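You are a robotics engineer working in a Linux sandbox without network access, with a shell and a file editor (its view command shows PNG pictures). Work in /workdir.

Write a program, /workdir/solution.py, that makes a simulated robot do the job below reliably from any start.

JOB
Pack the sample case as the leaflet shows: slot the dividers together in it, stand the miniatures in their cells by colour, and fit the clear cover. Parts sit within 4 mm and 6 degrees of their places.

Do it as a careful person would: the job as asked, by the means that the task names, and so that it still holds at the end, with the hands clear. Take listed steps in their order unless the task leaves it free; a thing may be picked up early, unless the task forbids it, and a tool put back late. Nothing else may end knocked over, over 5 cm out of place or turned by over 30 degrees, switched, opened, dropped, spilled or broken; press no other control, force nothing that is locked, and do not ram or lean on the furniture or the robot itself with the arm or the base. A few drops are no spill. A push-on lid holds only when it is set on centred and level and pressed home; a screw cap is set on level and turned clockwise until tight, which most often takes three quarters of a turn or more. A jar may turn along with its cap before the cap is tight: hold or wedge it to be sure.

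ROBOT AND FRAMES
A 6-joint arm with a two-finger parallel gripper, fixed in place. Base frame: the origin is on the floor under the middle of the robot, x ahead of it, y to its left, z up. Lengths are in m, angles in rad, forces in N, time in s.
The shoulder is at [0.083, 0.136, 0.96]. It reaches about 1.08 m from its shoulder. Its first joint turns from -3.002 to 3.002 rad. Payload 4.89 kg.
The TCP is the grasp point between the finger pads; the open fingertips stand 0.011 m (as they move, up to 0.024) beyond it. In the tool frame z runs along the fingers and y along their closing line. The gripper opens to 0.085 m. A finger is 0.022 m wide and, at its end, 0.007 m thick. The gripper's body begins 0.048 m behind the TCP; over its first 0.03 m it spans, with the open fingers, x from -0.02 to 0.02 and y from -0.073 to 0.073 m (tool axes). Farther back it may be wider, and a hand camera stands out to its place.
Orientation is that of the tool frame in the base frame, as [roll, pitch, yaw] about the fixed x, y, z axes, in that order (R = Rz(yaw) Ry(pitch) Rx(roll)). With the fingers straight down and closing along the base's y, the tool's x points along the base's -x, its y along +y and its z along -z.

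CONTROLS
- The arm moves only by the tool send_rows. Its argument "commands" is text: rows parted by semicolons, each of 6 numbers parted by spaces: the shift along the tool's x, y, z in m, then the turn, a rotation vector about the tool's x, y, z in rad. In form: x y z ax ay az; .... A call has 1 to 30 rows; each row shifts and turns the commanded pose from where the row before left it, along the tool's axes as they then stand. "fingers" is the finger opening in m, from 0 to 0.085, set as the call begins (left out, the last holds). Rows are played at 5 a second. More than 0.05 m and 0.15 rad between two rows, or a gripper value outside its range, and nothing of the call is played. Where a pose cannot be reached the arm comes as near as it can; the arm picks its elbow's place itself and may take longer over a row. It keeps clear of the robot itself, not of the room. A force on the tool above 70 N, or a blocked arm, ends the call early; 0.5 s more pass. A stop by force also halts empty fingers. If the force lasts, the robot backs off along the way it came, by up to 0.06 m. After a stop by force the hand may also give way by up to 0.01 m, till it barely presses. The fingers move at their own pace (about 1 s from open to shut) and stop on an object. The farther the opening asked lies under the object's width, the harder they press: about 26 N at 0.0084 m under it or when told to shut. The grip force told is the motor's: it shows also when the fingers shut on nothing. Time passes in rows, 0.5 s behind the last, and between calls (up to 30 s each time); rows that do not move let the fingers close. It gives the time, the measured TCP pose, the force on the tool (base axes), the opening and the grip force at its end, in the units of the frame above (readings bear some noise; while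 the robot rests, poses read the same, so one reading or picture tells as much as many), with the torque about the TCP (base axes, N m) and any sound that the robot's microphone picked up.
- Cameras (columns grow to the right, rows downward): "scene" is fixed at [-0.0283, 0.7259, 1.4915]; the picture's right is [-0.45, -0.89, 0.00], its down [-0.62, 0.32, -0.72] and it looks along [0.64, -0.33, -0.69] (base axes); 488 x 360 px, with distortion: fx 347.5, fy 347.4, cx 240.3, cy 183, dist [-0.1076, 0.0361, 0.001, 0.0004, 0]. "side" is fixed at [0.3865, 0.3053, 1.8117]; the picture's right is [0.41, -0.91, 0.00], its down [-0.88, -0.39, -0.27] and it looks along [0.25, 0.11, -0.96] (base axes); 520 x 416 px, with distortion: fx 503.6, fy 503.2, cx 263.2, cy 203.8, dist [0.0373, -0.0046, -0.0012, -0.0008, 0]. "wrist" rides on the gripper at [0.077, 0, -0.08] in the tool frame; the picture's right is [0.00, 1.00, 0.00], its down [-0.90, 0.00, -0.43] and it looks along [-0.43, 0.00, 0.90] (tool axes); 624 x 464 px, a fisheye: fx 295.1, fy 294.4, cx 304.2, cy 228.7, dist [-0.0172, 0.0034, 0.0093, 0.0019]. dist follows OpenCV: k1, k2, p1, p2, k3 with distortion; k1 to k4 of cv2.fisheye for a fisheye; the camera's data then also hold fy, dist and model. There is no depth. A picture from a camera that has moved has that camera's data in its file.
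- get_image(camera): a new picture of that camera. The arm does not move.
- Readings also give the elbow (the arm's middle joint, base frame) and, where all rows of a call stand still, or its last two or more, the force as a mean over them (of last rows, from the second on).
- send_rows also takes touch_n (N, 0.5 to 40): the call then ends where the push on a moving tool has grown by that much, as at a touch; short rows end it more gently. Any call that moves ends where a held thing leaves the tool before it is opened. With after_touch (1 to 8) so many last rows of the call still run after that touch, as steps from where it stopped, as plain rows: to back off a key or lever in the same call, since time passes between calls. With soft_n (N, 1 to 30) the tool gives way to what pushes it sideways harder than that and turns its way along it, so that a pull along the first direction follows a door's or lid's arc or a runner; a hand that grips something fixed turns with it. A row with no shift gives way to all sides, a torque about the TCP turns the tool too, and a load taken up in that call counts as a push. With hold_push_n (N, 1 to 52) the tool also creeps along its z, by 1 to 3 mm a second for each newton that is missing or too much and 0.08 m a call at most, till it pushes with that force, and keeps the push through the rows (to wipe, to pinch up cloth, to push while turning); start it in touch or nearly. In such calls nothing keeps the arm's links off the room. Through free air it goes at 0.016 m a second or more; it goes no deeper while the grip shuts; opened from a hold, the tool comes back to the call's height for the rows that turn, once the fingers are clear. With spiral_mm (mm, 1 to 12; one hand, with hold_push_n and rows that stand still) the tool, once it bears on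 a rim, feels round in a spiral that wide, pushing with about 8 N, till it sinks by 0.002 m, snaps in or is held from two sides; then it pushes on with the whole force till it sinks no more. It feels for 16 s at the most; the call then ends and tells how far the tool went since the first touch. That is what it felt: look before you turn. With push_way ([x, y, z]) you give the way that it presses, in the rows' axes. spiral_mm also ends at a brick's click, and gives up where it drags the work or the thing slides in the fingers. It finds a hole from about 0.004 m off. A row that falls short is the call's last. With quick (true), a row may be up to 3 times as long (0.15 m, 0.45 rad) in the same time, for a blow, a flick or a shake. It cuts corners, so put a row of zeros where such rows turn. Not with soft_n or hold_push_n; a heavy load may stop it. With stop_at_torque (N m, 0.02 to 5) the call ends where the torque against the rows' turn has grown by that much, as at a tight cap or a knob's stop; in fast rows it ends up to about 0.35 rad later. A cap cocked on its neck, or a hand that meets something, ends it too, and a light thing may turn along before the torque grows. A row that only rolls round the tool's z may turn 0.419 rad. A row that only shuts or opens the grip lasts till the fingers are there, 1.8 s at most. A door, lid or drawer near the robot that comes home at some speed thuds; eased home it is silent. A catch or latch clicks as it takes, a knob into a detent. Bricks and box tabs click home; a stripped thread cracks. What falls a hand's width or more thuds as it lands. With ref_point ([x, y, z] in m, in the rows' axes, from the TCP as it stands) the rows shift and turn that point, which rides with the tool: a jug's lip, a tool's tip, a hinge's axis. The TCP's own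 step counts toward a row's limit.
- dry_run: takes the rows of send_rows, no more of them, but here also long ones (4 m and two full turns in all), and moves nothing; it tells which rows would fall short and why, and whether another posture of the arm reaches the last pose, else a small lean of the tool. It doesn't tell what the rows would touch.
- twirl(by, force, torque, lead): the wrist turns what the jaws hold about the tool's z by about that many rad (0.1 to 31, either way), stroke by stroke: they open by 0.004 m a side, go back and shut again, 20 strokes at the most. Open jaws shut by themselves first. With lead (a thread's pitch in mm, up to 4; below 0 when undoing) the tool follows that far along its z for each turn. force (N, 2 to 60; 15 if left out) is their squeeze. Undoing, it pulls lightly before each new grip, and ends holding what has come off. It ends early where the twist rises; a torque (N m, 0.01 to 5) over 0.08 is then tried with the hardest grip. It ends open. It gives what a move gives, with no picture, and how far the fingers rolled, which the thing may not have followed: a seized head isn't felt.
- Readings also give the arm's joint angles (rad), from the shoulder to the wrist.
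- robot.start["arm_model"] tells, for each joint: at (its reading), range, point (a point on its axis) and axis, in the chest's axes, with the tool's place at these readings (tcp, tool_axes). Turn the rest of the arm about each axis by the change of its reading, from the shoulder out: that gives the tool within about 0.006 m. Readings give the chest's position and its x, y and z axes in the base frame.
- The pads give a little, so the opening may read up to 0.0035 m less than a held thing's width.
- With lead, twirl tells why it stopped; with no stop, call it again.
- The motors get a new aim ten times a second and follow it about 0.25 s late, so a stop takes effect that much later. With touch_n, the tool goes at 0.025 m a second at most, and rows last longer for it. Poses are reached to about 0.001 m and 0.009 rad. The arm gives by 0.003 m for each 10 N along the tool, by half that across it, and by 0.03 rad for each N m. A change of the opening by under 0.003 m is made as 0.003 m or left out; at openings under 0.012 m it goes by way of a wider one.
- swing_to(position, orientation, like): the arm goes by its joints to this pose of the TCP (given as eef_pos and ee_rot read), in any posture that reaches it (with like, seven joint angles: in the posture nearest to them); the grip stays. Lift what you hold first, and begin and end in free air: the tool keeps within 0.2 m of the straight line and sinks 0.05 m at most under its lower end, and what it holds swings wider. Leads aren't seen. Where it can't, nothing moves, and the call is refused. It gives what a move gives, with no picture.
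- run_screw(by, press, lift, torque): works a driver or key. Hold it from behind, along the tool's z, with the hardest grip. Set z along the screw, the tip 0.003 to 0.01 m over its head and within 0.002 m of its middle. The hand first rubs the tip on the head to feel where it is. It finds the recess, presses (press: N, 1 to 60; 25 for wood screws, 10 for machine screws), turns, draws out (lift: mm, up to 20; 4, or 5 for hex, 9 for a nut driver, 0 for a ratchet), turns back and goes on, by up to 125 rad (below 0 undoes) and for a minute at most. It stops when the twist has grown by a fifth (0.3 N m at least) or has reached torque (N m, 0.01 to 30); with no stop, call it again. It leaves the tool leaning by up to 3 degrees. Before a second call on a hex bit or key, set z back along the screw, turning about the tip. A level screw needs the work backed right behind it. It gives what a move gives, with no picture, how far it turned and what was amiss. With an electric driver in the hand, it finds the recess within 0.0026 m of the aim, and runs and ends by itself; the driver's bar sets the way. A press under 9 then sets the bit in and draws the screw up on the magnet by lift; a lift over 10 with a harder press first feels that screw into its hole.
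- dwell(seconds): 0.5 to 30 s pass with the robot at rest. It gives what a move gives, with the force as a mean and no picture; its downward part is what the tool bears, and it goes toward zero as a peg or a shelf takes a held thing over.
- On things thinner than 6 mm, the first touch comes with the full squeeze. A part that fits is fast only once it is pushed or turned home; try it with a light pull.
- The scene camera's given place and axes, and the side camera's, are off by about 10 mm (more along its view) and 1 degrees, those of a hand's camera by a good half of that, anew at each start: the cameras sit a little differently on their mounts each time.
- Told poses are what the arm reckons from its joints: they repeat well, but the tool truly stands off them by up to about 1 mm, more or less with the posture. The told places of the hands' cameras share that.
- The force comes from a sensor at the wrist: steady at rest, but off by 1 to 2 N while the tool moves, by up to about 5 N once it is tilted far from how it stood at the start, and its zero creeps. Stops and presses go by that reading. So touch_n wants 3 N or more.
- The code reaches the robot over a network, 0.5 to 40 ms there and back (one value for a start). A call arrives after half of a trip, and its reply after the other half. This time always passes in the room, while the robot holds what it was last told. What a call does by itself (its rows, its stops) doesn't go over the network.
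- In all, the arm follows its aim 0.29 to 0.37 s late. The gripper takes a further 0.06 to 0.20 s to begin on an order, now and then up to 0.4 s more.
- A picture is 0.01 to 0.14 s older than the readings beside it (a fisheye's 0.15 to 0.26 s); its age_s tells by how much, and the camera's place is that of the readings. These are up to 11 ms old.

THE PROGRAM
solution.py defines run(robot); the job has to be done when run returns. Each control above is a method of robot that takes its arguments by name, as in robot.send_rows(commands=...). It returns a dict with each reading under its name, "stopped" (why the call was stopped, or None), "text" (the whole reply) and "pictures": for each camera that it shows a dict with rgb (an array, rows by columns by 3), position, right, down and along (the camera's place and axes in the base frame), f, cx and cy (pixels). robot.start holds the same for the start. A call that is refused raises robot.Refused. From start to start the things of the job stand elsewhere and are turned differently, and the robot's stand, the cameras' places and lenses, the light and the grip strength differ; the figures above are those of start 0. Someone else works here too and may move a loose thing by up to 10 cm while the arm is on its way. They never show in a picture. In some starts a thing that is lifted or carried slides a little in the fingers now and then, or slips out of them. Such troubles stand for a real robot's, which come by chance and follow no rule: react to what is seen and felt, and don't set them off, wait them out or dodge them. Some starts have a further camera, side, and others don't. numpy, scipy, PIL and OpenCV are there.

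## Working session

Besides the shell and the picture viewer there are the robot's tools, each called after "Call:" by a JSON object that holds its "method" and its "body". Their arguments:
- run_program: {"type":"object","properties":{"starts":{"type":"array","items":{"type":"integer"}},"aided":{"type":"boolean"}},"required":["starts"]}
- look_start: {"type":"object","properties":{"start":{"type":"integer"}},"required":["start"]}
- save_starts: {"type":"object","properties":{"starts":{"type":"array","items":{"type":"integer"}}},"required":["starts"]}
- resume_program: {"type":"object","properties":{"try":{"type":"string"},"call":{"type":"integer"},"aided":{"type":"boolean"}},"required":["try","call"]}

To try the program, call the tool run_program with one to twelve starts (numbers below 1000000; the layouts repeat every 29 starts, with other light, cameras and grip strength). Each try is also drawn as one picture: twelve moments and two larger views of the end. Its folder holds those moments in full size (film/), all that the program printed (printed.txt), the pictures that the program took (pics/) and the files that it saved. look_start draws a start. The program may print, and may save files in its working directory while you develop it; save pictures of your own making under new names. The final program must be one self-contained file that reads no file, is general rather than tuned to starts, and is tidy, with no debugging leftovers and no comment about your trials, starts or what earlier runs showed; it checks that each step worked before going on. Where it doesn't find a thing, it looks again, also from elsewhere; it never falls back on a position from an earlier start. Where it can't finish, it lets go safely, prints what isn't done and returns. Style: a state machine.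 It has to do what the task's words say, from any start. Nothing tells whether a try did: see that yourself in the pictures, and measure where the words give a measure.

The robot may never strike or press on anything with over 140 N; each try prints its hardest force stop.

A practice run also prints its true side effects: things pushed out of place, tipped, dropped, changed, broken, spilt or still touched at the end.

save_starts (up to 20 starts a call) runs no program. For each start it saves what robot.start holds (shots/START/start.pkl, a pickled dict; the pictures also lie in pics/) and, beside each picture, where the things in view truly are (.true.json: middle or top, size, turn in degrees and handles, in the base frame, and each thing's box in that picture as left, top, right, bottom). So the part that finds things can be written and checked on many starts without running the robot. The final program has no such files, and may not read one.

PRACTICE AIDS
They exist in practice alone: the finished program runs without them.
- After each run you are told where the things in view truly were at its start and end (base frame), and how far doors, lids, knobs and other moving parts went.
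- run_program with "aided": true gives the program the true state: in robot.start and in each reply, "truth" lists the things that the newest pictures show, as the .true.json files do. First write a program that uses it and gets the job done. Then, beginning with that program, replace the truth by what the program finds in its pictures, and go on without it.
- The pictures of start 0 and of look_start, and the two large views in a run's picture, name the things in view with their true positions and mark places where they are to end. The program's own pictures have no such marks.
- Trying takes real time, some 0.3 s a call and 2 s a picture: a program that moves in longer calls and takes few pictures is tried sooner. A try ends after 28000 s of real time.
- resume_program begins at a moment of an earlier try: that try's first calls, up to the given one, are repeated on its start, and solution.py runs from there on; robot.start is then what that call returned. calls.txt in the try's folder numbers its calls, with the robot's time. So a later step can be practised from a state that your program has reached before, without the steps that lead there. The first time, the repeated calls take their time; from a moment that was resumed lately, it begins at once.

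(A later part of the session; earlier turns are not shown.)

```bash
cd /workdir/dev; cat p3_find.py p3b_fallen.py
```

```text
# ---------------------------------------------------------------- the parts

CELL = 44 * MM
RACK_FLOOR, COMB_HEIGHT = 6 * MM, 16 * MM
FLOOR, LEDGE, LIP = 8 * MM, 43.7 * MM, 54 * MM
DIVIDER_HEIGHT, CAP_TOP, COVER_TOP, KNOB_TOP = 44 * MM, 98 * MM, 72 * MM, 96 * MM
COLOURS = ("red", "blue", "green", "white")
DIVIDERS = {"long": 179 * MM, "short": 127 * MM}
SLOTS = [Pose([0, k * 30 * MM, RACK_FLOOR]) for k in range(-2, 3)]

CASE_BODY = [box(194.7, 150.8, (0, 43.7)), box(182, 138, (30, 54))]
CAP = lathe((9, 80), (9, 98))
CAP_FACE = lathe((9, 97))
BOTTLE = lathe((15, 0), (18, 66), (17.6, 72), (14.5, 77), (9, 80))
SHOULDERS = lathe((17, 44), (18, 66), (17.6, 72), (14.5, 77), (9, 80))
KNOB = box(41.5, 14, (71, 96))
CAP_MIDDLE = 89 * MM * UP


def cover_bars():
    def at(middle):
        return middle - 1.55, middle + 1.55

    bars = [box(at(x), at(y), (2, 71)) for x in (-96.1, 96.1) for y in (-74, 74)]
    for z, side in itertools.product((2, 71), (-1, 1)):
        bars += [box(195.3, at(74 * side), at(z)), box(at(96.1 * side), 151.1, at(z))]
    return bars


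# How each kind of part shows in a picture. A part's origin is the middle of its underside.
LOOKS = {
    "case": [Look(CASE_BODY, "brown", 0.05)],
    "long": [Look([box(span, 3, (43.99, 44)) for span in ((-89.5, -48), (-40, -4), (4, 40), (48, 89.5))],
                  "wood", 0.02)],
    "short": [Look([box(127, 3, (43.99, 44))], "wood", 0.02)],
    "cover": [Look(cover_bars() + [KNOB], "yellow", 0.02)],
    **{colour: [Look([CAP_FACE], "yellow", 0.03)] for colour in COLOURS},
}

# The convex pieces that each kind of part fills.
SOLIDS = {
    "case": [box(195, 151, (0, 8))] + [box(195, (64 * side, 75.5 * side), (0, 54)) for side in (-1, 1)]
    + [box((86.5 * side, 97.5 * side), 151, (0, 54)) for side in (-1, 1)],
    "rack": [box(175, 155, (0, 6))] + [box((44 * side, 66 * side), 155, (0, 22)) for side in (-1, 1)],
    "cover": [box(195, 151, (0, 72)), KNOB],
    **{kind: [box(length / MM, 3, (0, 44))] for kind, length in DIVIDERS.items()},
    **{colour: [BOTTLE, CAP] for colour in COLOURS},
}


@dataclass(eq=False)
class Part:
    kind: str
    pose: Pose
    astray: bool = False

    @property
    def middle(self):
        corners = np.vstack(SOLIDS[self.kind])
        return self.pose((corners.min(axis=0) + corners.max(axis=0)) / 2)

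    def solids(self):
        return [self.pose(piece) for piece in SOLIDS[self.kind]]

    def hiders(self):
        """The pieces that one can't see through."""
        return [self.pose(piece) for piece in LOOKS["cover"][0].pieces] if self.kind == "cover" else self.solids()

    def apart(self, point):
        return span(self.pose.p - point)


def steepest(views, point, count):
    """The views that show a point from the most nearly overhead."""
    def merit(view):
        around = point + 0.04 * np.array([heading(k * math.pi / 3) for k in range(6)])
        return view.read(view.clear, view.pixels(around)).mean() * unit(view.pose.p - point)[2]

    return sorted(views, key=merit, reverse=True)[:count]


def guess_cases(views, centre, radius):
    """Likely poses of the case: dark brown frames with none of that brown around them."""
    plan = Plan(centre, radius, 4 * MM)
    zones = [(1, (192, 148), (170, 126)), (-1, (250, 206), (224, 180))]
    return plan.search(plan.lay(views, "case", LEDGE), zones, 0.25)


def find_cover(views, centre, radius):
    """The cover, told by the gold frame around its top."""
    plan = Plan(centre, radius, 2.5 * MM)
    zones = [(1, (196, 152), (188, 144)), (-0.5, (180, 136), (160, 116)), (-0.5, (224, 180), (204, 160))]
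    for guess in plan.search(plan.lay(views, "brass", COVER_TOP - MM), zones, 0.12, step=3 * DEG):
        found = fit(steepest(views, guess.p, 2), guess, LOOKS["cover"], (1, 1, 0.003, 0.03, 0.03, 1), (8, 6, 4, 3, 2))
        if found.support > 0.35:
            return Part("cover", found.pose)
    return None


def guess_racks(views, centre, radius, case):
    """Likely poses of the rack: squares of tan or cream wood."""
    plan = Plan(centre, radius, 5 * MM)
    wood = np.maximum(plan.lay(views, "tan", 0.02), plan.lay(views, "cream", 0.02))
    wood[np.hypot(plan.x - case.p[0], plan.y - case.p[1]) < 0.1] = 0
    return plan.search(wood, [(1, (160, 160), None), (-1.5, (240, 240), (205, 205))], 0.25)


def strips(views, foot, along, across):
    """How much each spot of a grid (mm) above `foot` looks like a divider's top edge; 0 where it is hidden."""
    x, y = np.meshgrid(along * MM, across * MM)
    grids = [foot(np.dstack([x, y + aside, 0 * x + DIVIDER_HEIGHT])) for aside in (0, 3.5 * MM, -3.5 * MM)]
    middle, left, right = (lay(views, "wood", grid) for grid in grids)
    seen = np.min([shown(views, grid) for grid in grids], axis=0) > 0.99
    return (ramp(middle - np.maximum(left, right), 0.01, 0.07) - 0.4) * seen


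def find_rack(views, guess):
    """The rack, told by the comb that the dividers in its five slots make."""
    across, best, rack = np.arange(-100, 101), 0.2, None
    for yaw in guess.yaw + np.add.outer([0, 90], np.arange(-12, 13)).ravel() * DEG:
        foot = Pose.level(guess.p, yaw)
        lines = maximum_filter1d(strips(views, foot.raised(RACK_FLOOR), np.arange(-48, 49, 4), across).mean(axis=1), 3)
        comb = np.mean([lines[k:k + 81] for k in range(0, 121, 30)], axis=0)
        if comb.max() > best:
            best, rack = comb.max(), Part("rack", foot @ Pose([0, across[comb.argmax() + 60] * MM, 0]))
    return rack


def between_its_ends(views, part):
    """A standing divider, shifted along itself to where its colour stops at both ends."""
    shifts, half = np.arange(-12, 12.1, 0.5) * MM, DIVIDERS[part.kind] / 2
    merit = -15 * np.abs(shifts)
    for end in (-1, 1):
        along = shifts + end * (half + np.array([[-1.5], [1.5]]) * MM)
        points = part.pose(np.dstack([along, 0 * along, 0 * along + DIVIDER_HEIGHT]))
        inside, outside = lay(views, "wood", points)
        merit += np.tanh((inside - outside) / 0.25) * (shown(views, points).min(axis=0) > 0.99)
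    return Part(part.kind, part.pose @ Pose([shifts[merit.argmax()], 0, 0]))


def find_divider(views, slot):
    """The divider that stands in or near a slot; a long one is cream and has notches in its top edge."""
    along, across, spans = np.arange(-150, 151), np.arange(-5, 5.1, 0.5), np.abs(np.arange(-100, 101))
    middle = slot(np.stack(np.meshgrid(along[110:190] * MM, across * MM, DIVIDER_HEIGHT), axis=-1)[:, :, 0])
    cream = lay(views, "cream", middle).sum(axis=1) / (shown(views, middle).sum(axis=1) + 5)
    kind = "long" if cream.max() > 0.4 else "short"
    pattern = spans < 64 if kind == "short" else (spans < 90) & (spans > 3) & (np.abs(spans - 44) > 3)
    best, guess = 8, None
    for twist in np.arange(-2, 2.1, 0.5) * DEG:
        foot = slot @ Pose.level((0, 0, 0), twist)
        match = cv2.matchTemplate(strips(views, foot, along, across), np.float32(pattern[None]), cv2.TM_CCORR)
        match -= 0.45 * np.abs(along[100:-100])
        row, column = np.unravel_index(match.argmax(), match.shape)
        if match.max() > best:
            best, guess = match.max(), foot @ Pose([along[column + 100] * MM, across[row] * MM, 0])
    if guess is None:
        return None
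    found = fit(views, guess, LOOKS[kind], (0.001, 0.01, 0, 0, 0, 0.05), (5, 3, 2))
    return between_its_ends(views, Part(kind, found.pose)) if found.support > 0.4 else None


def find_held_divider(view, part):
    """The pose of a divider between the fingers, which may sit well off its middle."""
    look = Look(SOLIDS[part.kind], "wood", 0.03)
    top = Look([box(DIVIDERS[part.kind] / MM, 3, (43.99, 44))], "wood", 0.03)

    def merit(along):
        _, pixels, normals = outline(view, rough @ Pose([along, 0, 0]), look.pieces, spacing=1.5)
        offset, found = find_edges(view, look.contrast, pixels, normals, 3, look.least)
        lengths = np.minimum(np.linalg.norm(pixels - np.roll(pixels, 1, axis=0), axis=1), 5)
        return (found * ramp(np.abs(offset), 3.0, 1.0) - 0.5) @ lengths - 0.8 * abs(along) / MM

    rough = fit([view], part.pose, [look], (0, 0.002, 0, 0.01, 0, 0.02), (8, 4, 2)).pose
    rough = rough @ Pose([max(np.arange(-18, 19) * MM, key=merit), 0, 0])
    rough = fit([view], rough, [look], (0.002, 0.001, 0, 0, 0, 0.02), (4, 3, 2)).pose
    pose = part.pose @ Pose([part.pose.to(rough)[0], 0, 0])
    found = fit([view], pose, [top], (0, 0.0005, 0, 0, 0, 0.008), (5, 3, 2))
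    change = pose.to(found.pose)
    return found.pose if abs(change[1]) < 0.9 * MM and abs(change[5]) < 0.014 else pose


def colour_at(views, foot):
    """The colour of a miniature that stands at a place, read off its shoulder."""
    ring = foot + lathe((15, 76), (17, 72))[None]
    shares = {colour: lay(views, colour, ring).mean() for colour in COLOURS}
    best = max(COLOURS[:3], key=shares.get)
    return best if shares[best] > 0.2 else "white" if shares["white"] > 0.35 else None


def find_miniatures(views, centre, radius):
    """The miniatures that stand at the level of `centre`, told by their gold caps."""
    plan = Plan(centre, radius, 2 * MM, 0.03)
    gold = plan.lay(views, "gold", CAP_TOP - 4 * MM)
    score = cv2.filter2D(gold, -1, plan.stencil(0, [(1, (14, 14), None), (-1.5, (44, 44), (32, 32))]))
    parts = []
    for index in plan.peaks(score, 0.03, 0.3, 24):
        guess = Pose([plan.x[index], plan.y[index], centre[2]])
        near = steepest(views, guess.p + CAP_TOP * UP, 2)
        found = fit(near, guess, LOOKS["red"], SLIDING, (6, 4, 3, 2))
        colour = colour_at(near, found.pose.p)
        gold, clear = each(near, "gold", found.pose(CAP_FACE[None] * [0.5, 0.5, 1]))
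        if colour and found.support > 0.35 and (gold + 1 - clear).mean(axis=(1, 2)).min() > 0.3:
            parts.append(Part(colour, found.pose))
    return parts


# ---------------------------------------------------------------- parts that have fallen

def probes(xs, zs):
    """Points in a part's x-z plane, on both sides of its z axis; a width may be a function of the height (mm)."""
    return np.array([(side * (x(z) if callable(x) else x), 0, z) for x in xs for z in zs for side in (-1, 1)]) * MM


def miniature_marks(colour):
    body, heights = "ivory" if colour == "white" else colour, range(10, 70, 11)
    return [(body, 0.6, probes([4, lambda z: 12.5 + z / 22], heights)),
            (body, -0.6, probes([lambda z: 17.5 + z / 22], heights)),
            ("gold", 0.4, probes([2, 6.5], (83, 89, 95))), ("gold", -0.4, probes([11.5], (85, 93)))]


def divider_marks(kind):
    half, (x, _, z) = DIVIDERS[kind] / 2 / MM, NOTCHES[kind] / MM
    notches = (0, 44) if kind == "long" else (22,)
    between = [at for at in np.arange(half - 6, 0, -10.5) if min(abs(at - notch) for notch in notches) > 5]
    face = np.vstack([probes(between, (6, 22, 38)), probes(notches, (z * -1 + 44,))])
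    rim = np.vstack([probes(between, (0, 44)), probes([half], (6, 17, 27, 38))])
    return [(name, weight, points + [0, 1.5 * MM, 0]) for name, weight, points in (
        ("cream" if kind == "long" else "tan", 0.4, face), ("rim", -0.6, face), ("rim", 0.3, rim),
        ("slit", 0.3, probes(notches, z + np.array([-8, -3, 3, 8]))))]


# The middle between two neighbouring notches.
NOTCHES = {"long": np.array([22, 0, 33]) * MM, "short": np.array([0, 0, 11]) * MM}

# Where something must show on a part (positive weight) and where it must not.
MARKS = {**{colour: miniature_marks(colour) for colour in COLOURS}, **{kind: divider_marks(kind) for kind in DIVIDERS}}
CORES = {**{colour: probes([0], range(15, 95, 15)) for colour in COLOURS},
         **{kind: probes([0, length / 5 / MM, length / 2.5 / MM], (2, 42)) for kind, length in DIVIDERS.items()}}


def resemblance(views, kind, origins, axes, roofs):
    """How well the views bear out each of many poses of a part, unless it would float or stick in other things."""
    total, weights = 0, 0.2
    for view in views:
        frames, sight = axes.copy(), unit(view.pose.p - origins - axes @ CORES[kind].mean(axis=0))
        if kind in COLOURS:
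            frames[:, :, 0], share = unit(np.cross(axes[:, :, 2], sight)), 1.0
        else:
            facing = (axes[:, :, 1] * sight).sum(axis=1)
            frames[:, :, 1] *= np.sign(facing)[:, None]
            share = ramp(np.abs(facing), 0.1, 0.5)
        for name, weight, points in MARKS[kind]:
            values, clear = view.at(name, origins[:, None] + points @ frames.swapaxes(1, 2))
            total = total + share * weight * (values * clear).mean(axis=1)
            weights = weights + share * max(weight, 0) * clear.mean(axis=1)
    gaps = roofs.over(origins[:, None] + CORES[kind] @ axes.swapaxes(1, 2)) + 0.015 * (kind in DIVIDERS)
    return total / weights - 0.6 * ramp(gaps, 6 * MM, -4 * MM).mean(axis=1) - 0.4 * ramp(gaps.min(axis=1), 0.025, 0.05)


def rate(views, part, roofs):
    return resemblance(views, part.kind, part.pose.p[None], part.pose.R[None], roofs)[0]


def home_in(views, part, roofs, shift, swing):
    """Narrows a random search down on the pose that resembles the views most; returns the part and its score."""
    middle, pose, chance = CORES[part.kind].mean(axis=0), part.pose, np.random.default_rng(0)
    for spread in 0.75 ** np.arange(8):
        twists = spread * chance.normal(size=(240, 6)) * np.repeat([shift, swing], 3)
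        axes = pose.R @ Rotation.from_rotvec(twists[:, 3:]).as_matrix()
        scores = resemblance(views, part.kind, pose(middle + twists[:, :3]) - axes @ middle, axes, roofs)
        pose = (pose @ Pose(middle)).nudged(twists[np.argsort(-scores)[:16]].mean(axis=0)) @ Pose(-middle)
    part = Part(part.kind, pose, True)
    return part, rate(views, part, roofs)


def find_caps(views, centre, radius):
    """The middles of gold spots of a cap's size at any height, from where the views' rays to them cross."""
    plan, heights = Plan(centre, radius, 3 * MM, 0.02), np.arange(10, 150, 7) * MM
    stencil, scores = plan.stencil(0, [(1, (12, 12), None), (-0.7, (44, 44), (32, 32))]), []
    for height in heights:
        gold, clear = each(views, "gold", plan.points(height))
        scores.append(cv2.filter2D((gold * clear).sum(axis=0) / (clear.sum(axis=0) + 0.6), -1, stencil))
    scores, caps = np.array(scores), []

    def vouches(view, spot):
        gold, clear = view.at("gold", spot + probes([0, 4], (-3, 3))[None])
        ray = unit(spot - view.pose.p)
        return (gold * clear).mean() > 0.4 and all(np.linalg.norm(np.cross(ray, cap - spot)) > 0.014 for cap in caps)

    for index in plan.peaks(scores.max(axis=0), 0.02, 0.3, 60):
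        spot = plan.points(heights[scores[:, index[0], index[1]].argmax()])[index]
        if sum(vouches(view, spot) for view in views) >= 2:
            caps.append(spot)
    return caps


def is_new(earlier, spot):
    """Whether earlier views show that there was nothing golden at a spot."""
    gold, clear = each(earlier, "gold", spot + np.vstack([box(12, 12, 12), box(5, 5, 5)])[None])
    return bool(((gold.max(axis=(1, 2)) < 0.4) & (clear.min(axis=(1, 2)) == 1)).any())


def find_fallen_miniature(views, cap, roofs):
    """The miniature that a cap belongs to, however it lies, and its score."""
    axes = Rotation.random(900, random_state=0).as_matrix()
    origins = cap - axes @ CAP_MIDDLE
    scores = {colour: resemblance(views, colour, origins, axes, roofs) for colour in COLOURS}
    colour = max(COLOURS, key=lambda name: scores[name].max())
    best = scores[colour].argmax()
    return home_in(views, Part(colour, Pose(origins[best], axes[best])), roofs, 5 * MM, 0.12)


def notch_pairs(view, centre, radius, chance):
    """Random pairs of points, a cell apart, that lie on a view's rays to dark slits."""
    plan = Plan(centre, radius, 1.5 * MM, 0.01)
    points = plan.points(0.03)
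    slit = np.prod(view.at("slit", points), axis=0)
    score = cv2.GaussianBlur(slit, (0, 0), 2.5) - cv2.GaussianBlur(slit, (0, 0), 6)
    rays = np.array([points[index] - view.pose.p for index in plan.peaks(score, 0.014, 0.03, 50)] + [-UP])
    heights = centre[2] + chance.uniform(0, 0.09, (300000, 1)) + chance.normal(0, 4 * MM, (300000, 2))
    rays = rays[chance.integers(len(rays), size=heights.shape)]
    pairs = view.pose.p + rays * ((heights - view.pose.p[2]) / rays[:, :, 2])[:, :, None]
    return pairs[np.abs(np.linalg.norm(pairs[:, 1] - pairs[:, 0], axis=1) - CELL) < 1.5 * MM]


def find_fallen_divider(views, kind, centre, radius, roofs):
    """A divider in any pose, told by its notches, and its score."""
    chance, guesses = np.random.default_rng(0), []
    for view in views:
        pairs = notch_pairs(view, centre, radius, chance)
        along, roll = unit(pairs[:, 1] - pairs[:, 0]), chance.uniform(-2.2, 2.2, (len(pairs), 1))
        level = unit(np.cross(UP, along))
        normal = level * np.cos(roll) + np.cross(along, level) * np.sin(roll)
        axes = np.dstack([along, normal, np.cross(along, normal)])
        origins = pairs.mean(axis=1) - axes @ NOTCHES[kind]
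        scores = resemblance(views, kind, origins, axes, roofs)
        guesses += [Part(kind, Pose(origins[k], axes[k])) for k in np.argsort(-scores)[:3]]
    finds = [home_in(views, guess, roofs, 4 * MM, 0.12) for guess in guesses]
    return home_in(views, max(finds, key=lambda find: find[1])[0], roofs, 3 * MM, 0.12)
```

```bash
cd /workdir/dev; cat p4_plan.py
```

```text
# ---------------------------------------------------------------- choosing grasps

MOST_TILT = 58 * DEG


@functools.lru_cache(maxsize=None)
def hand_points(opening):
    """Points that fill the hand, in its own axes."""
    def filled(*spans):
        corners = box(*spans)
        ticks = [np.linspace(low, high, 2 + int((high - low) / (7 * MM)))
                 for low, high in zip(corners.min(axis=0), corners.max(axis=0))]
        return np.stack(np.meshgrid(*ticks), axis=-1).reshape(-1, 3)

    half, tip = opening / 2 / MM, fingertip(opening) / MM
    finger = np.vstack([filled(22, (half, half + 8), (tip - 38, tip)), filled(27, (half, 47), (-48, -36)),
                        filled(27, (half, half + 16), (tip - 46, tip - 38)),
                        filled(27, (half, half + 31), (-48, tip - 45))])
    body = [filled(40, 146, (-80, -48)), filled(80, 80, (-190, -75)), filled((-68, -30), 50, (-120, -75)),
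            filled((55, 102), 40, (-115, -70)), filled(120, 120, (-200, -190))]
    return np.vstack([finger, finger * [1, -1, 1]] + body)


class Roofs:
    """How high the known things stand over each place of the table."""
    PITCH, SIZE = 2 * MM, 1.3

    def __init__(self, parts, table):
        self.heights = np.full((round(2 * self.SIZE / self.PITCH),) * 2, table, np.float32)
        for solid in sorted((solid for part in parts for solid in part.solids()), key=lambda s: s[:, 2].max()):
            cv2.fillConvexPoly(self.heights, cv2.convexHull(self.cells(solid)), float(solid[:, 2].max()))
        self.heights = cv2.dilate(self.heights, np.ones((3, 3), np.uint8))

    def cells(self, points):
        return np.clip(np.round((points[..., :2] + self.SIZE) / self.PITCH), 0, len(self.heights) - 1).astype(np.int32)

    def over(self, points):
        """How high each point is over the things under it."""
        cells = self.cells(points)
        return points[..., 2] - self.heights[cells[..., 1], cells[..., 0]]

    def room(self, points):
        """How far each point is from the nearest thing."""
        bare = (self.heights == self.heights.min()).astype(np.uint8)
        cells = self.cells(points)
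        return cv2.distanceTransform(bare, cv2.DIST_L2, 3)[cells[..., 1], cells[..., 0]] * self.PITCH


@dataclass
class Grasp:
    """Where the hand goes, the part's pose in the hand, its thickness there, and any extra opening on the way in."""
    hand: Pose
    hold: Pose
    thickness: float
    extra: float

    @staticmethod
    def of(pose, grip, thickness, extra=0.0):
        return Grasp(pose @ grip, grip.inverse(), thickness * MM, extra)

    @property
    def opening(self):
        return self.thickness + (17 if 20 * MM < self.thickness < 40 * MM else 13) * MM


def backed_off(hand, by):
    """The hand drawn up as steeply as it can go without the fingers moving across their closing line."""
    return hand.shifted(by * unit(UP - hand.R[2, 1] * hand.R[:, 1]))


def pinch(point, facing, lean, depth):
    """The hand with its axis through a point and its closed fingertips `depth` beyond it."""
    axes = hand_axes(facing, lean)
    return Pose(point + (depth - fingertip(0.01)) * axes[:, 2], axes)


def cap_pinch(lean):
    """The hand on a miniature's cap, as far down as its shoulder allows."""
    slope = abs(lean) * DEG
    height = 91 + 4 * math.sin(slope)
    depth = min(9.5, (height - 81.5 - 11 * math.sin(slope)) / math.cos(slope))
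    return pinch(height * MM * UP, 0.0, lean * DEG, depth * MM)


def fallen_miniature_grasps(part):
    """Grasps all around a miniature that lies or leans, by its cap or by its body."""
    grips = [(0.5, cap_pinch(sign * lean), 18) for lean in (0, 20, 35, 50, 70, 90) for sign in (-1, 1)]
    for height, lean, sign, depth in itertools.product(
            range(60, 10, -8), (35, 50, 65, 90, 115, 130, 150, 180), (-1, 1), (8, 3)):
        if 95 - height <= lean <= 205 - 2 * height:
            grips.append((abs(height - 50) / 60 + (8 - depth) / 8,
                          pinch(height * MM * UP, 0.0, sign * lean * DEG, depth * MM), 30 + height // 11))
    for roll in range(0, 360, 15):
        rolled = part.pose @ Pose.level((0, 0, 0), bearing(part.pose.R[2]) + roll * DEG)
        for cost, grip, thickness in grips if abs(rolled.R[2, 1]) < 0.3 else ():
            grasp = Grasp.of(rolled, grip, thickness)
            yield cost + 8 * abs(rolled.R[2, 1]) + grasp.hand.R[2, 2] + grip.R[2, 2], grasp


def fallen_divider_grasps(part):
    """Grasps by the faces, which may scoop the top edge up as they shut, and grasps from edge to edge."""
    upper_face, last = math.copysign(1, part.pose.R[2, 1]), DIVIDERS[part.kind] / 2 / MM - 6
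    for flip, lean, offset in itertools.product((0, math.pi), (0, 15, -15, -30, -42), np.linspace(-last, last, 9)):
        cost = abs(lean) / 10 + abs(offset) / 30
        for scoop, depth in itertools.product((0, 11, 22, 33), (24, 16, 9, 6)):
            raised = part.pose @ Pose(R=turn([-upper_face * scoop * DEG, 0, 0])) @ Pose(-scoop**2 / 85 * MM * UP)
            grip = pinch(np.array([offset, 0, 44 - depth]) * MM, flip, lean * DEG, 0.0)
            yield cost + scoop / 10 + 24 / depth, Grasp.of(raised, grip, 3, 2 * DIVIDER_HEIGHT * math.sin(scoop * DEG))
        for sway, depth in itertools.product((0, 7, -7, 14, -14), (8, 6.5, 5.2, 4)):
            flat = Pose(np.array([offset, 0, 22]) * MM, turn([(sway - 90 * upper_face) * DEG, 0, 0]))
            grip = flat @ pinch(np.zeros(3), flip, lean * DEG, (depth + abs(sway) / 3 - abs(lean) / 12) * MM)
            yield cost + abs(sway) / 6 + (8 - depth), Grasp.of(part.pose, grip, 44)


def grasps(part):
    """Ways to take a part, each with what speaks against it."""
    outward = bearing(part.pose.p - SHOULDER)
    if part.astray:
        yield from fallen_divider_grasps(part) if part.kind in DIVIDERS else fallen_miniature_grasps(part)
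    elif part.kind in DIVIDERS:
        offsets = (0, 22, -22, 60, -60) if part.kind == "long" else (0, 44, -44)
        for flip, lean, offset, depth, sway in itertools.product(
                (0, math.pi), (0, 10, -10, -20, -28, -35, -42), offsets, (33, 24, 13), (0, 3, -3, 5.5, -5.5)):
            swayed = part.pose @ Pose(R=turn([sway * DEG, 0, 0]))
            grip = pinch(np.array([offset, 0, 44 - depth / 2]) * MM, flip, lean * DEG, depth / 2 * MM)
            yield (abs(lean) / 10 + abs(offset) / 20 + (33 - depth) / 7 + abs(sway) / 2
                   + 0.1 * abs(wrap(part.pose.yaw + flip - outward)), Grasp.of(swayed, grip, 3))
    elif part.kind == "cover":
        for flip, lean in itertools.product((0, math.pi), (0, -15, -30)):
            grip = pinch(88 * MM * UP, flip, lean * DEG, (13 + lean / 6) * MM)
            yield abs(lean) + abs(wrap(part.pose.yaw + flip - outward)), Grasp.of(part.pose, grip, 16)
    else:
        for swing, lean in itertools.product(range(-165, 180, 15), (0, 10, 20, -20, -28, -35, -42, -48, -54)):
            yield (abs(lean) / 5 + abs(swing) / 90,
                   Grasp.of(Pose.level(part.pose.p, outward + swing * DEG), cap_pinch(lean), 18))


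def turned_alike(kind, pose):
    """All the poses in which a part of this kind looks the same."""
    return [pose @ Pose.level((0, 0, 0), yaw * DEG) for yaw in range(0, 360, 15 if kind in COLOURS else 180)]


def shortfall(hand, opening, roofs, lift):
    """By how much a hand pose lacks reach or room; 0 if it is fine."""
    lack = max(0.0, math.cos(MOST_TILT) + hand.R[2, 2])
    if lack:
        return 0.1 + lack
    poses = hand, backed_off(hand, lift)
    for pose in poses:
        stretch, _, roll = posture(pose)
        lack += 3 * max(0.0, stretch - STRETCH, 0.25 - stretch) + 0.2 * max(0.0, abs(roll) - ROLL_LIMIT)
    if lack > 0.02:
        return 0.05 + lack
    points = np.vstack([pose(hand_points(opening)) for pose in poses] + [wrist_points(hand)])
    return lack + max(0.0, MM - roofs.over(points).min())


def best_seat(kind, place, hold, opening, roofs):
    """Of the poses that fill a place, the handiest for a part held this way, and its shortfall."""
    grip, best = hold.inverse(), None

    def handiness(seat):
        stretch, _, roll = posture(seat @ grip)
        return stretch + 0.03 * abs(roll) + abs((seat @ grip).R[2, 1])

    for seat in sorted(turned_alike(kind, place), key=handiness):
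        lack = shortfall(seat @ grip, opening, roofs, 0.06)
        if best is None or lack < best[1]:
            best = seat, lack
        if lack == 0:
            break
    return best


def best_grasp(part, places, roofs, misses=0):
    """The plainest grasp that has reach and room at the part and at one of the places, and its shortfall.

    The more grasps have missed before, the more the choice is varied.
    """
    chance = np.random.default_rng(misses)
    options = [grasp for _, grasp in sorted(grasps(part), key=lambda option: option[0] + misses * chance.random())]
    lacks, best = {}, None
    for place, (index, grasp) in itertools.product(places, enumerate(options)):
        if index not in lacks:
            lacks[index] = max(shortfall(grasp.hand, opening, roofs, 0.04)
                               for opening in {grasp.opening + share * grasp.extra for share in (0.4, 0.7, 1)})
        if best is None or lacks[index] < best[1]:
            lack = lacks[index] + best_seat(part.kind, place, grasp.hold, grasp.opening, roofs)[1]
            if best is None or lack < best[1]:
                best = grasp, lack
        if best[1] == 0:
            break
    return best
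```

```bash
cd /workdir/dev; sed -n 1,330p p5_job.py
```

```text
# ---------------------------------------------------------------- the job

# The leaflet's steps in their order: what goes in, and where in the case.
STEPS = ([("long", Pose([0, row * CELL, FLOOR])) for row in (-0.5, 0.5)]
         + [("short", Pose.level([column * CELL, 0, FLOOR], math.pi / 2)) for column in (0, -1, 1)]
         + [(colour, Pose([(column - 1.5) * CELL, row * CELL, FLOOR]))
            for column, colour in enumerate(COLOURS) for row in (-1, 0, 1)]
         + [("cover", Pose([0, 0, LEDGE]))])
NAMES = {"long": "long divider", "short": "short divider", "cover": "cover",
         **{colour: colour + " miniature" for colour in COLOURS}}

CASE_INSIDE = np.array([173, 128.5]) * MM
ON_ITS_SIDE = Pose([49 * MM, 0, 15 * MM], turn([0, -87.4 * DEG, 0]))
LEDGES = [Pose.level(78 * MM * UP, k * math.pi / 2) @ Pose([0, (26 - half) * MM, 0], turn([math.pi / 2, 0, 0]))
          for k, half in enumerate((75.5, 97.6) * 2)]
TABLE_HEIGHT = 0.74
WORK_RADIUS = 0.6
CARRY_HEIGHT = 0.125
HOVER = 0.055


class GiveUp(Exception):
    pass


class Packer:
    """The state machine: each state is a method that returns the next state."""

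    def __init__(self, robot):
        self.robot, self.arm = robot, Arm(robot)
        scene = robot.start["pictures"]["scene"]
        eye, along = np.array(scene["position"]), np.array(scene["along"])
        self.middle = eye + along * (TABLE_HEIGHT - eye[2]) / along[2]
        self.mount = self.case = self.rack = None
        self.overview, self.first_overview = [], []
        self.loose, self.done = [], set()
        self.first_places, self.empty_grips, self.lost_at = [], [], []
        self.step = self.part = self.grasp = self.hold = self.seat = None
        self.squared = False
        self.tries = collections.Counter()

    def work(self):
        state = self.survey
        try:
            while state:
                state = state()
        except (GiveUp, self.robot.Refused) as trouble:
            print("Cannot finish:", trouble)
        self.withdraw()
        missing = [NAMES[kind] for kind in self.to_do()]
        print("Not in place: " + ", ".join(missing) if missing else "The case is packed and covered.")

    # ------------------------------------------------------------ what is known

    @property
    def table(self):
        return self.middle[2]

    @property
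    def place(self):
        return self.case.pose @ STEPS[self.step][1]

    def to_do(self):
        return [kind for step, (kind, _) in enumerate(STEPS) if step not in self.done]

    def packed(self):
        return [Part(STEPS[step][0], self.case.pose @ STEPS[step][1]) for step in self.done]

    def things(self):
        return [part for part in [self.case, self.rack] + self.packed() + self.loose if part]

    def roofs(self):
        return Roofs([part for part in self.things() if part is not self.part], self.table)

    def in_case(self, point, margin=0.0):
        return bool((np.abs(self.case.pose.inverse()(point)[:2]) < CASE_INSIDE / 2 + margin).all())

    def attempt(self, what, most):
        """Counts the goes at something within the present step; returns how many came before."""
        self.tries[self.step, what] += 1
        if self.tries[self.step, what] > most:
            raise GiveUp("too many tries to " + what)
        return self.tries[self.step, what] - 1

    def holding(self):
        return self.arm.width > 1.5 * MM and -5 * MM < self.arm.width - self.grasp.thickness < 4 * MM

    def resting_places(self):
        """Free places to set the present part down, the better ones first."""
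        return self.free_slots() + self.ledges() if self.part.kind in DIVIDERS else self.free_spots()

    def free_slots(self):
        """The empty slots of the rack, those with the most room first."""
        others = [part.middle for part in self.loose if part.kind in DIVIDERS and part is not self.part]

        def room(slot):
            return min([1.0] + [span(slot.p - middle) for middle in others])

        slots = sorted((self.rack.pose @ slot for slot in SLOTS), key=room, reverse=True)
        return slots[:max(1, 5 - len(others))]

    def ledges(self):
        """Places flat on the cover where a divider's top edge juts out towards the robot, to be scooped up."""
        ledges = [part.pose @ ledge for part in self.loose if part.kind == "cover" for ledge in LEDGES]
        return sorted(ledges, key=lambda ledge: ledge.R[:, 2] @ (ledge.p - SHOULDER))[:2]

    def free_spots(self):
        """Places on the table between where things stood."""
        spots = np.array([(a + b) / 2 for a, b in itertools.combinations_with_replacement(self.first_places, 2)])
        radii = np.linalg.norm((spots - SHOULDER)[:, :2], axis=1)
        merit = np.minimum(self.roofs().room(spots), 0.15) - 0.2 * np.abs(radii - 0.63)
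        merit[radii > span(self.first_places[0] - SHOULDER) + 0.03] -= 1
        places = []
        for _ in range(3):
            spot = spots[merit.argmax()]
            merit[np.linalg.norm(spots - spot, axis=1) < 0.05] -= 0.04
            places.append(Pose.level(spot, bearing(spot - SHOULDER)))
        return places + [place @ ON_ITS_SIDE for place in places if self.part.kind in COLOURS]

    # ------------------------------------------------------------ moving

    def hanging(self, hand):
        """How far the lowest point of the hand, or of what it holds, lies under the TCP."""
        solids = Part(self.part.kind, hand @ self.hold).solids() if self.hold else []
        return max([0.03] + [hand.p[2] - solid[:, 2].min() for solid in solids])

    def travel(self, goal, rest=2, **options):
        """Up, across and down, well above the things and keeping to the near side of the table."""
        tops = [solid[:, 2].max() + 0.018 for part in self.things() for solid in part.solids()]
        between, angle = blend(self.arm.aim, goal)
        clear = max(tops + [self.table + CARRY_HEIGHT]) + max(self.hanging(between(k / 4)) for k in range(5))
        if span(goal.p - self.arm.aim.p) < 0.015 and angle < 0.3:
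            clear = max(goal.p[2], self.arm.aim.p[2])
        ends = [pose.at_height(max(pose.p[2], clear)) for pose in (self.arm.aim, goal)]
        radii = [span(pose.p - SHOULDER) for pose in ends]
        far = ends[int(radii[1] > radii[0])]
        corner = far.shifted(-heading(bearing(far.p - SHOULDER)) * max(0.0, abs(radii[1] - radii[0]) - 0.1))
        return self.arm.move(ends[0], corner, ends[1], goal, rest=rest, **options)

    def ease_down(self, hand, newtons=5.0):
        """Lowers the hand until it bears on something; returns how far above the given pose that is."""
        if not self.arm.feel(hand.raised(3 * MM), newtons):
            self.arm.feel(hand.raised(-(2.3 + newtons / 3) * MM), newtons, step=1.5 * MM)
        return self.arm.pose.p[2] - hand.p[2]

    def gauge(self, hand, clearance, newtons):
        """Sets the held divider on an edge that it should meet at this hand pose, and notes how low it really hangs."""
        above = hand.raised(clearance)
        self.arm.move(self.arm.aim.at_height(above.p[2]), above, step=0.02)
        if not self.holding():
            return
        self.arm.feel(hand.raised(3 * MM))
        self.arm.feel(hand.raised(-0.02), newtons, step=1.5 * MM)
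        high = self.arm.pose.p[2] - hand.p[2]
        if abs(high) > 2 * MM:
            self.hold = self.hold @ Pose(-max(high, -10 * MM) * UP)
        self.arm.move(self.arm.aim.raised(0.012))

    def settle(self, seat, shifts, slack):
        """Lets the held part down at each of some shifts (mm) from a seat; returns the pose in which it went down."""
        for along, aside in shifts:
            pose = seat @ Pose([along * MM, aside * MM, 0])
            hand = pose @ self.hold.inverse()
            self.arm.move(hand.at_height(self.arm.aim.p[2]))
            if not self.holding():
                break
            if self.ease_down(hand, 6.0) < slack and self.holding():
                return pose
            self.arm.move(self.arm.aim.raised(2.5 * MM))
        return None

    def put_down(self, places):
        """Lowers the held part onto the first of the places that suits the hand; returns its pose if it got there."""
        roofs = self.roofs()
        seat, _ = min((best_seat(self.part.kind, place, self.hold, self.grasp.opening, roofs) for place in places),
                      key=lambda option: option[1])
        if not self.travel(seat.raised(0.045) @ self.hold.inverse()):
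            return None
        if self.part.kind not in DIVIDERS or seat.R[2, 2] < 0.9:
            return self.settle(seat, [(0, 0)], 0.025)
        self.gauge(seat @ Pose([0, 6 * MM, COMB_HEIGHT]) @ self.hold.inverse(), 0.03, 8.0)
        return self.settle(seat, [(0, aside) for aside in (0, 1, -1, 2, -2, 3, -3)], 0.01)

    def let_go(self):
        self.arm.fingers(self.grasp.opening)
        self.hold = None
        self.arm.move(self.arm.aim.raised(HOVER), step=0.028, rest=2)

    def press(self, top, facing, newtons):
        """Presses on a point with shut fingers; returns by how much it stands too high."""
        hand = min((pinch(top, facing + flip, 0.0, 0.0) for flip in (0, math.pi)),
                   key=lambda pose: abs(posture(pose)[2]))
        self.arm.move(hand.at_height(self.arm.aim.p[2] + 0.02), hand.raised(0.03), fingers=0.0)
        high = self.ease_down(hand, newtons)
        self.arm.move(hand.raised(HOVER))
        return high

    def withdraw(self):
        if self.hold and self.holding():
            self.put_down(self.resting_places())
            self.let_go()
        outward = bearing(self.middle - SHOULDER)
        self.travel(Pose(SHOULDER + 0.45 * heading(outward) + 0.12 * UP, hand_axes(outward)))

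    # ------------------------------------------------------------ looking

    def look(self):
        picture = self.robot.get_image(camera="wrist")["pictures"]["wrist"]
        return View(picture, self.arm.pose, self.arm.width, self.mount)

    def look_from(self, point, back, height, facing, lean):
        """A view from `back` short of a point and `height` over the table."""
        eye, axes = Pose(point - back * heading(facing)).at_height(self.table + height).p, hand_axes(facing, lean * DEG)
        self.travel(Pose(eye - axes @ CAMERA_ON_HAND, axes), fingers=0.085)
        return self.look()

    def look_around(self, point, number, slanting=False):
        """Three views of a place from different sides, and other ones for each number."""
        facing = bearing(point - SHOULDER) + (0, 25, -25)[number % 3] * DEG
        back, height, swing, lean = (0.17, 0.25, -62, 12) if slanting else (0.085, 0.29, 80, 0)
        return [self.look_from(point, back, height + 0.02 * (number % 2), facing + side * swing * DEG, lean)
                for side in (-1, 0, 1)]

    def renew(self, kinds, parts):
        self.loose = [part for part in self.loose if part.kind not in kinds] + [part for part in parts if part]

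    def notice_miniatures(self, views, centre, radius):
        """Brings the list of standing miniatures up to date for what the views show around a place."""
        def loose(part):
            return (all(part.apart(other.pose.p) > 0.02 for other in self.packed() if other.kind in COLOURS)
                    and all(part.apart(other.pose.p) > 0.07 for other in self.loose if other.kind == "cover")
                    and sum(part.apart(point) < 0.015 for point in self.empty_grips) < 2)

        def unseen(part):
            return (all(part.apart(other.pose.p) > 0.03 for other in seen)
                    and (part.apart(centre) > radius - 0.01 or shown(views, part.pose(CAP)).min() < 1))

        seen = []
        for inside in (False, True):
            level = Pose(centre).at_height(self.table + inside * FLOOR).p
            seen += [part for part in find_miniatures(views, level, radius)
                     if self.in_case(part.pose.p, 0.01) == inside and loose(part)]
        self.renew(COLOURS, seen + [part for part in self.loose if part.kind in COLOURS and (part.astray or unseen(part))])

    def notice_fallen(self, views, centre, radius):
        """Brings the list of miniatures that lie or lean up to date for what the views show around a place."""
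        self.loose = [part for part in self.loose if part.kind not in COLOURS or not part.astray
                      or span(part.pose(CAP_MIDDLE) - centre) > radius]
        finds = []
        for cap in find_caps(views, Pose(centre).at_height(self.table).p, radius):
            rivals = [part for part in self.loose if part.kind in COLOURS and part.apart(cap) < 0.025
                      and self.in_case(part.pose.p, 0.03)]
            roofs, near = Roofs([part for part in self.things() if part not in rivals], self.table), steepest(views, cap, 4)
            if roofs.over(cap) > 5 * MM and is_new(self.first_overview, cap):
                part, score = find_fallen_miniature(near, cap, roofs)
                if score > max([0.38] + [rate(near, rival, roofs) + 0.15 for rival in rivals]):
                    finds.append((score, part, rivals))
        for _, part, rivals in sorted(finds, key=lambda find: -find[0]):
            self.loose = [other for other in self.loose if other not in rivals]
            foot = Pose(part.pose(CAP_MIDDLE)).at_height(self.table + FLOOR * self.in_case(part.pose.p))
            if all(np.linalg.norm(other.middle - part.middle) > 0.028 for other in self.loose):
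                self.loose.append(Part(part.kind, foot) if np.linalg.norm(foot.p - part.pose.p) < 0.017 else part)

    def notice_case(self, views, carried=()):
        """Brings the case's pose up to date by its outline and what is in it; False if the views don't show it."""
        inside = [STEPS[step] for step in self.done]
        caps = [spot(CAP_FACE) for kind, spot in inside if kind in COLOURS]
        edges = [spot(box(DIVIDERS[kind] / MM - 8, 3, (43.99, 44))) for kind, spot in inside if kind in DIVIDERS]
        full = len(caps) == 12
        looks = [Look(caps, "yellow", 0.03)] if full else LOOKS["case"] + [Look(edges, "pale")] * bool(edges)
        around = list(carried) + [solid for part in self.loose if part.kind in COLOURS for solid in part.solids()]

        def fitted(pose, reaches):
            within = [(pose @ spot)(piece) for kind, spot in inside if kind in COLOURS for piece in (SHOULDERS, CAP)]
            return fit(views, pose, looks, (0.01, 0.01, 0, 0, 0, 0.05), reaches, around + within * (not full))

        def merit(found):
            moved = self.case.apart(found.pose.p) > 2 * MM
            return found.support * (found.spread[:2].max() < MM) - 0.03 * moved + 0.17 * full

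        options = [fitted(self.case.pose, reaches) for reaches in ((4, 3, 2), (10, 6, 3, 2))]
        if max(map(merit, options)) < 0.7:
            for guess in guess_cases(views, self.case.pose.p, 0.15):
                guess = min(turned_alike("case", guess), key=lambda pose: abs(wrap(pose.yaw - self.case.pose.yaw)))
                options.append(fitted(fitted(guess, (14, 8, 4)).pose, (4, 3, 2)))
        best = max(options, key=merit)
        if merit(best) < 0.55:
            return False
        self.case = Part("case", best.pose)
        return True

    # ------------------------------------------------------------ states: finding the things

    def survey(self):
        """Sweeps the camera over the table in a zigzag, each time along another one."""
        number = self.attempt("find everything", 9)
        outward, radius = bearing(self.middle - SHOULDER), span(self.middle - SHOULDER)
        self.overview = []
        for station in range(-3, 4):
            facing = outward + 0.2 * station + 0.05 * (number % 3)
            back, lean = (0.17, -12) if (station + number) % 2 else (0.03, -6)
            self.overview.append(self.look_from(SHOULDER + radius * heading(facing), back, 0.43, facing, lean))
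        return self.take_stock if self.mount else self.calibrate

    def calibrate(self):
        """Looks at the case from five sides, which tells both its pose and the camera's seat on the hand."""
        freedom = (1, 1, 0.002, 0, 0, 1)
        for guess in guess_cases(self.overview, self.middle, WORK_RADIUS)[:2]:
            outward = bearing(guess.p - SHOULDER)
            ahead = outward + wrap(guess.yaw - outward, math.pi / 2)
            views = [self.look_from(guess.p, back, height, ahead + swing * DEG, lean)
                     for swing, lean, back, height in ((90, 0, 0.04, 0.235), (0, 0, 0.04, 0.235), (0, 30, 0.16, 0.2),
                                                       (0, -20, -0.04, 0.255), (-90, 0, 0.04, 0.235))]
            found = fit(views, guess, LOOKS["case"], freedom, (24, 14, 8, 4, 2), mount=camera_on_hand())
            found = fit(views + self.overview, found.pose, LOOKS["case"], freedom, (8, 4, 2, 2), mount=found.mount)
            if found.support > 0.75:
                self.mount, self.middle[2] = found.mount, found.pose.p[2]
                self.case = Part("case", min(turned_alike("case", found.pose),
                                             key=lambda pose: pose.R[:, 0] @ heading(outward + math.pi / 2)))
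                return self.take_stock
        return self.survey

    def take_stock(self):
        """Finds the case, the cover and the miniatures in the survey's views."""
        self.first_overview = self.first_overview or self.overview
        if not self.notice_case(steepest(self.overview, self.case.pose.p, 3)):
            return self.survey
        self.renew(("cover",) + COLOURS, [find_cover(self.overview, self.middle, WORK_RADIUS)])
```

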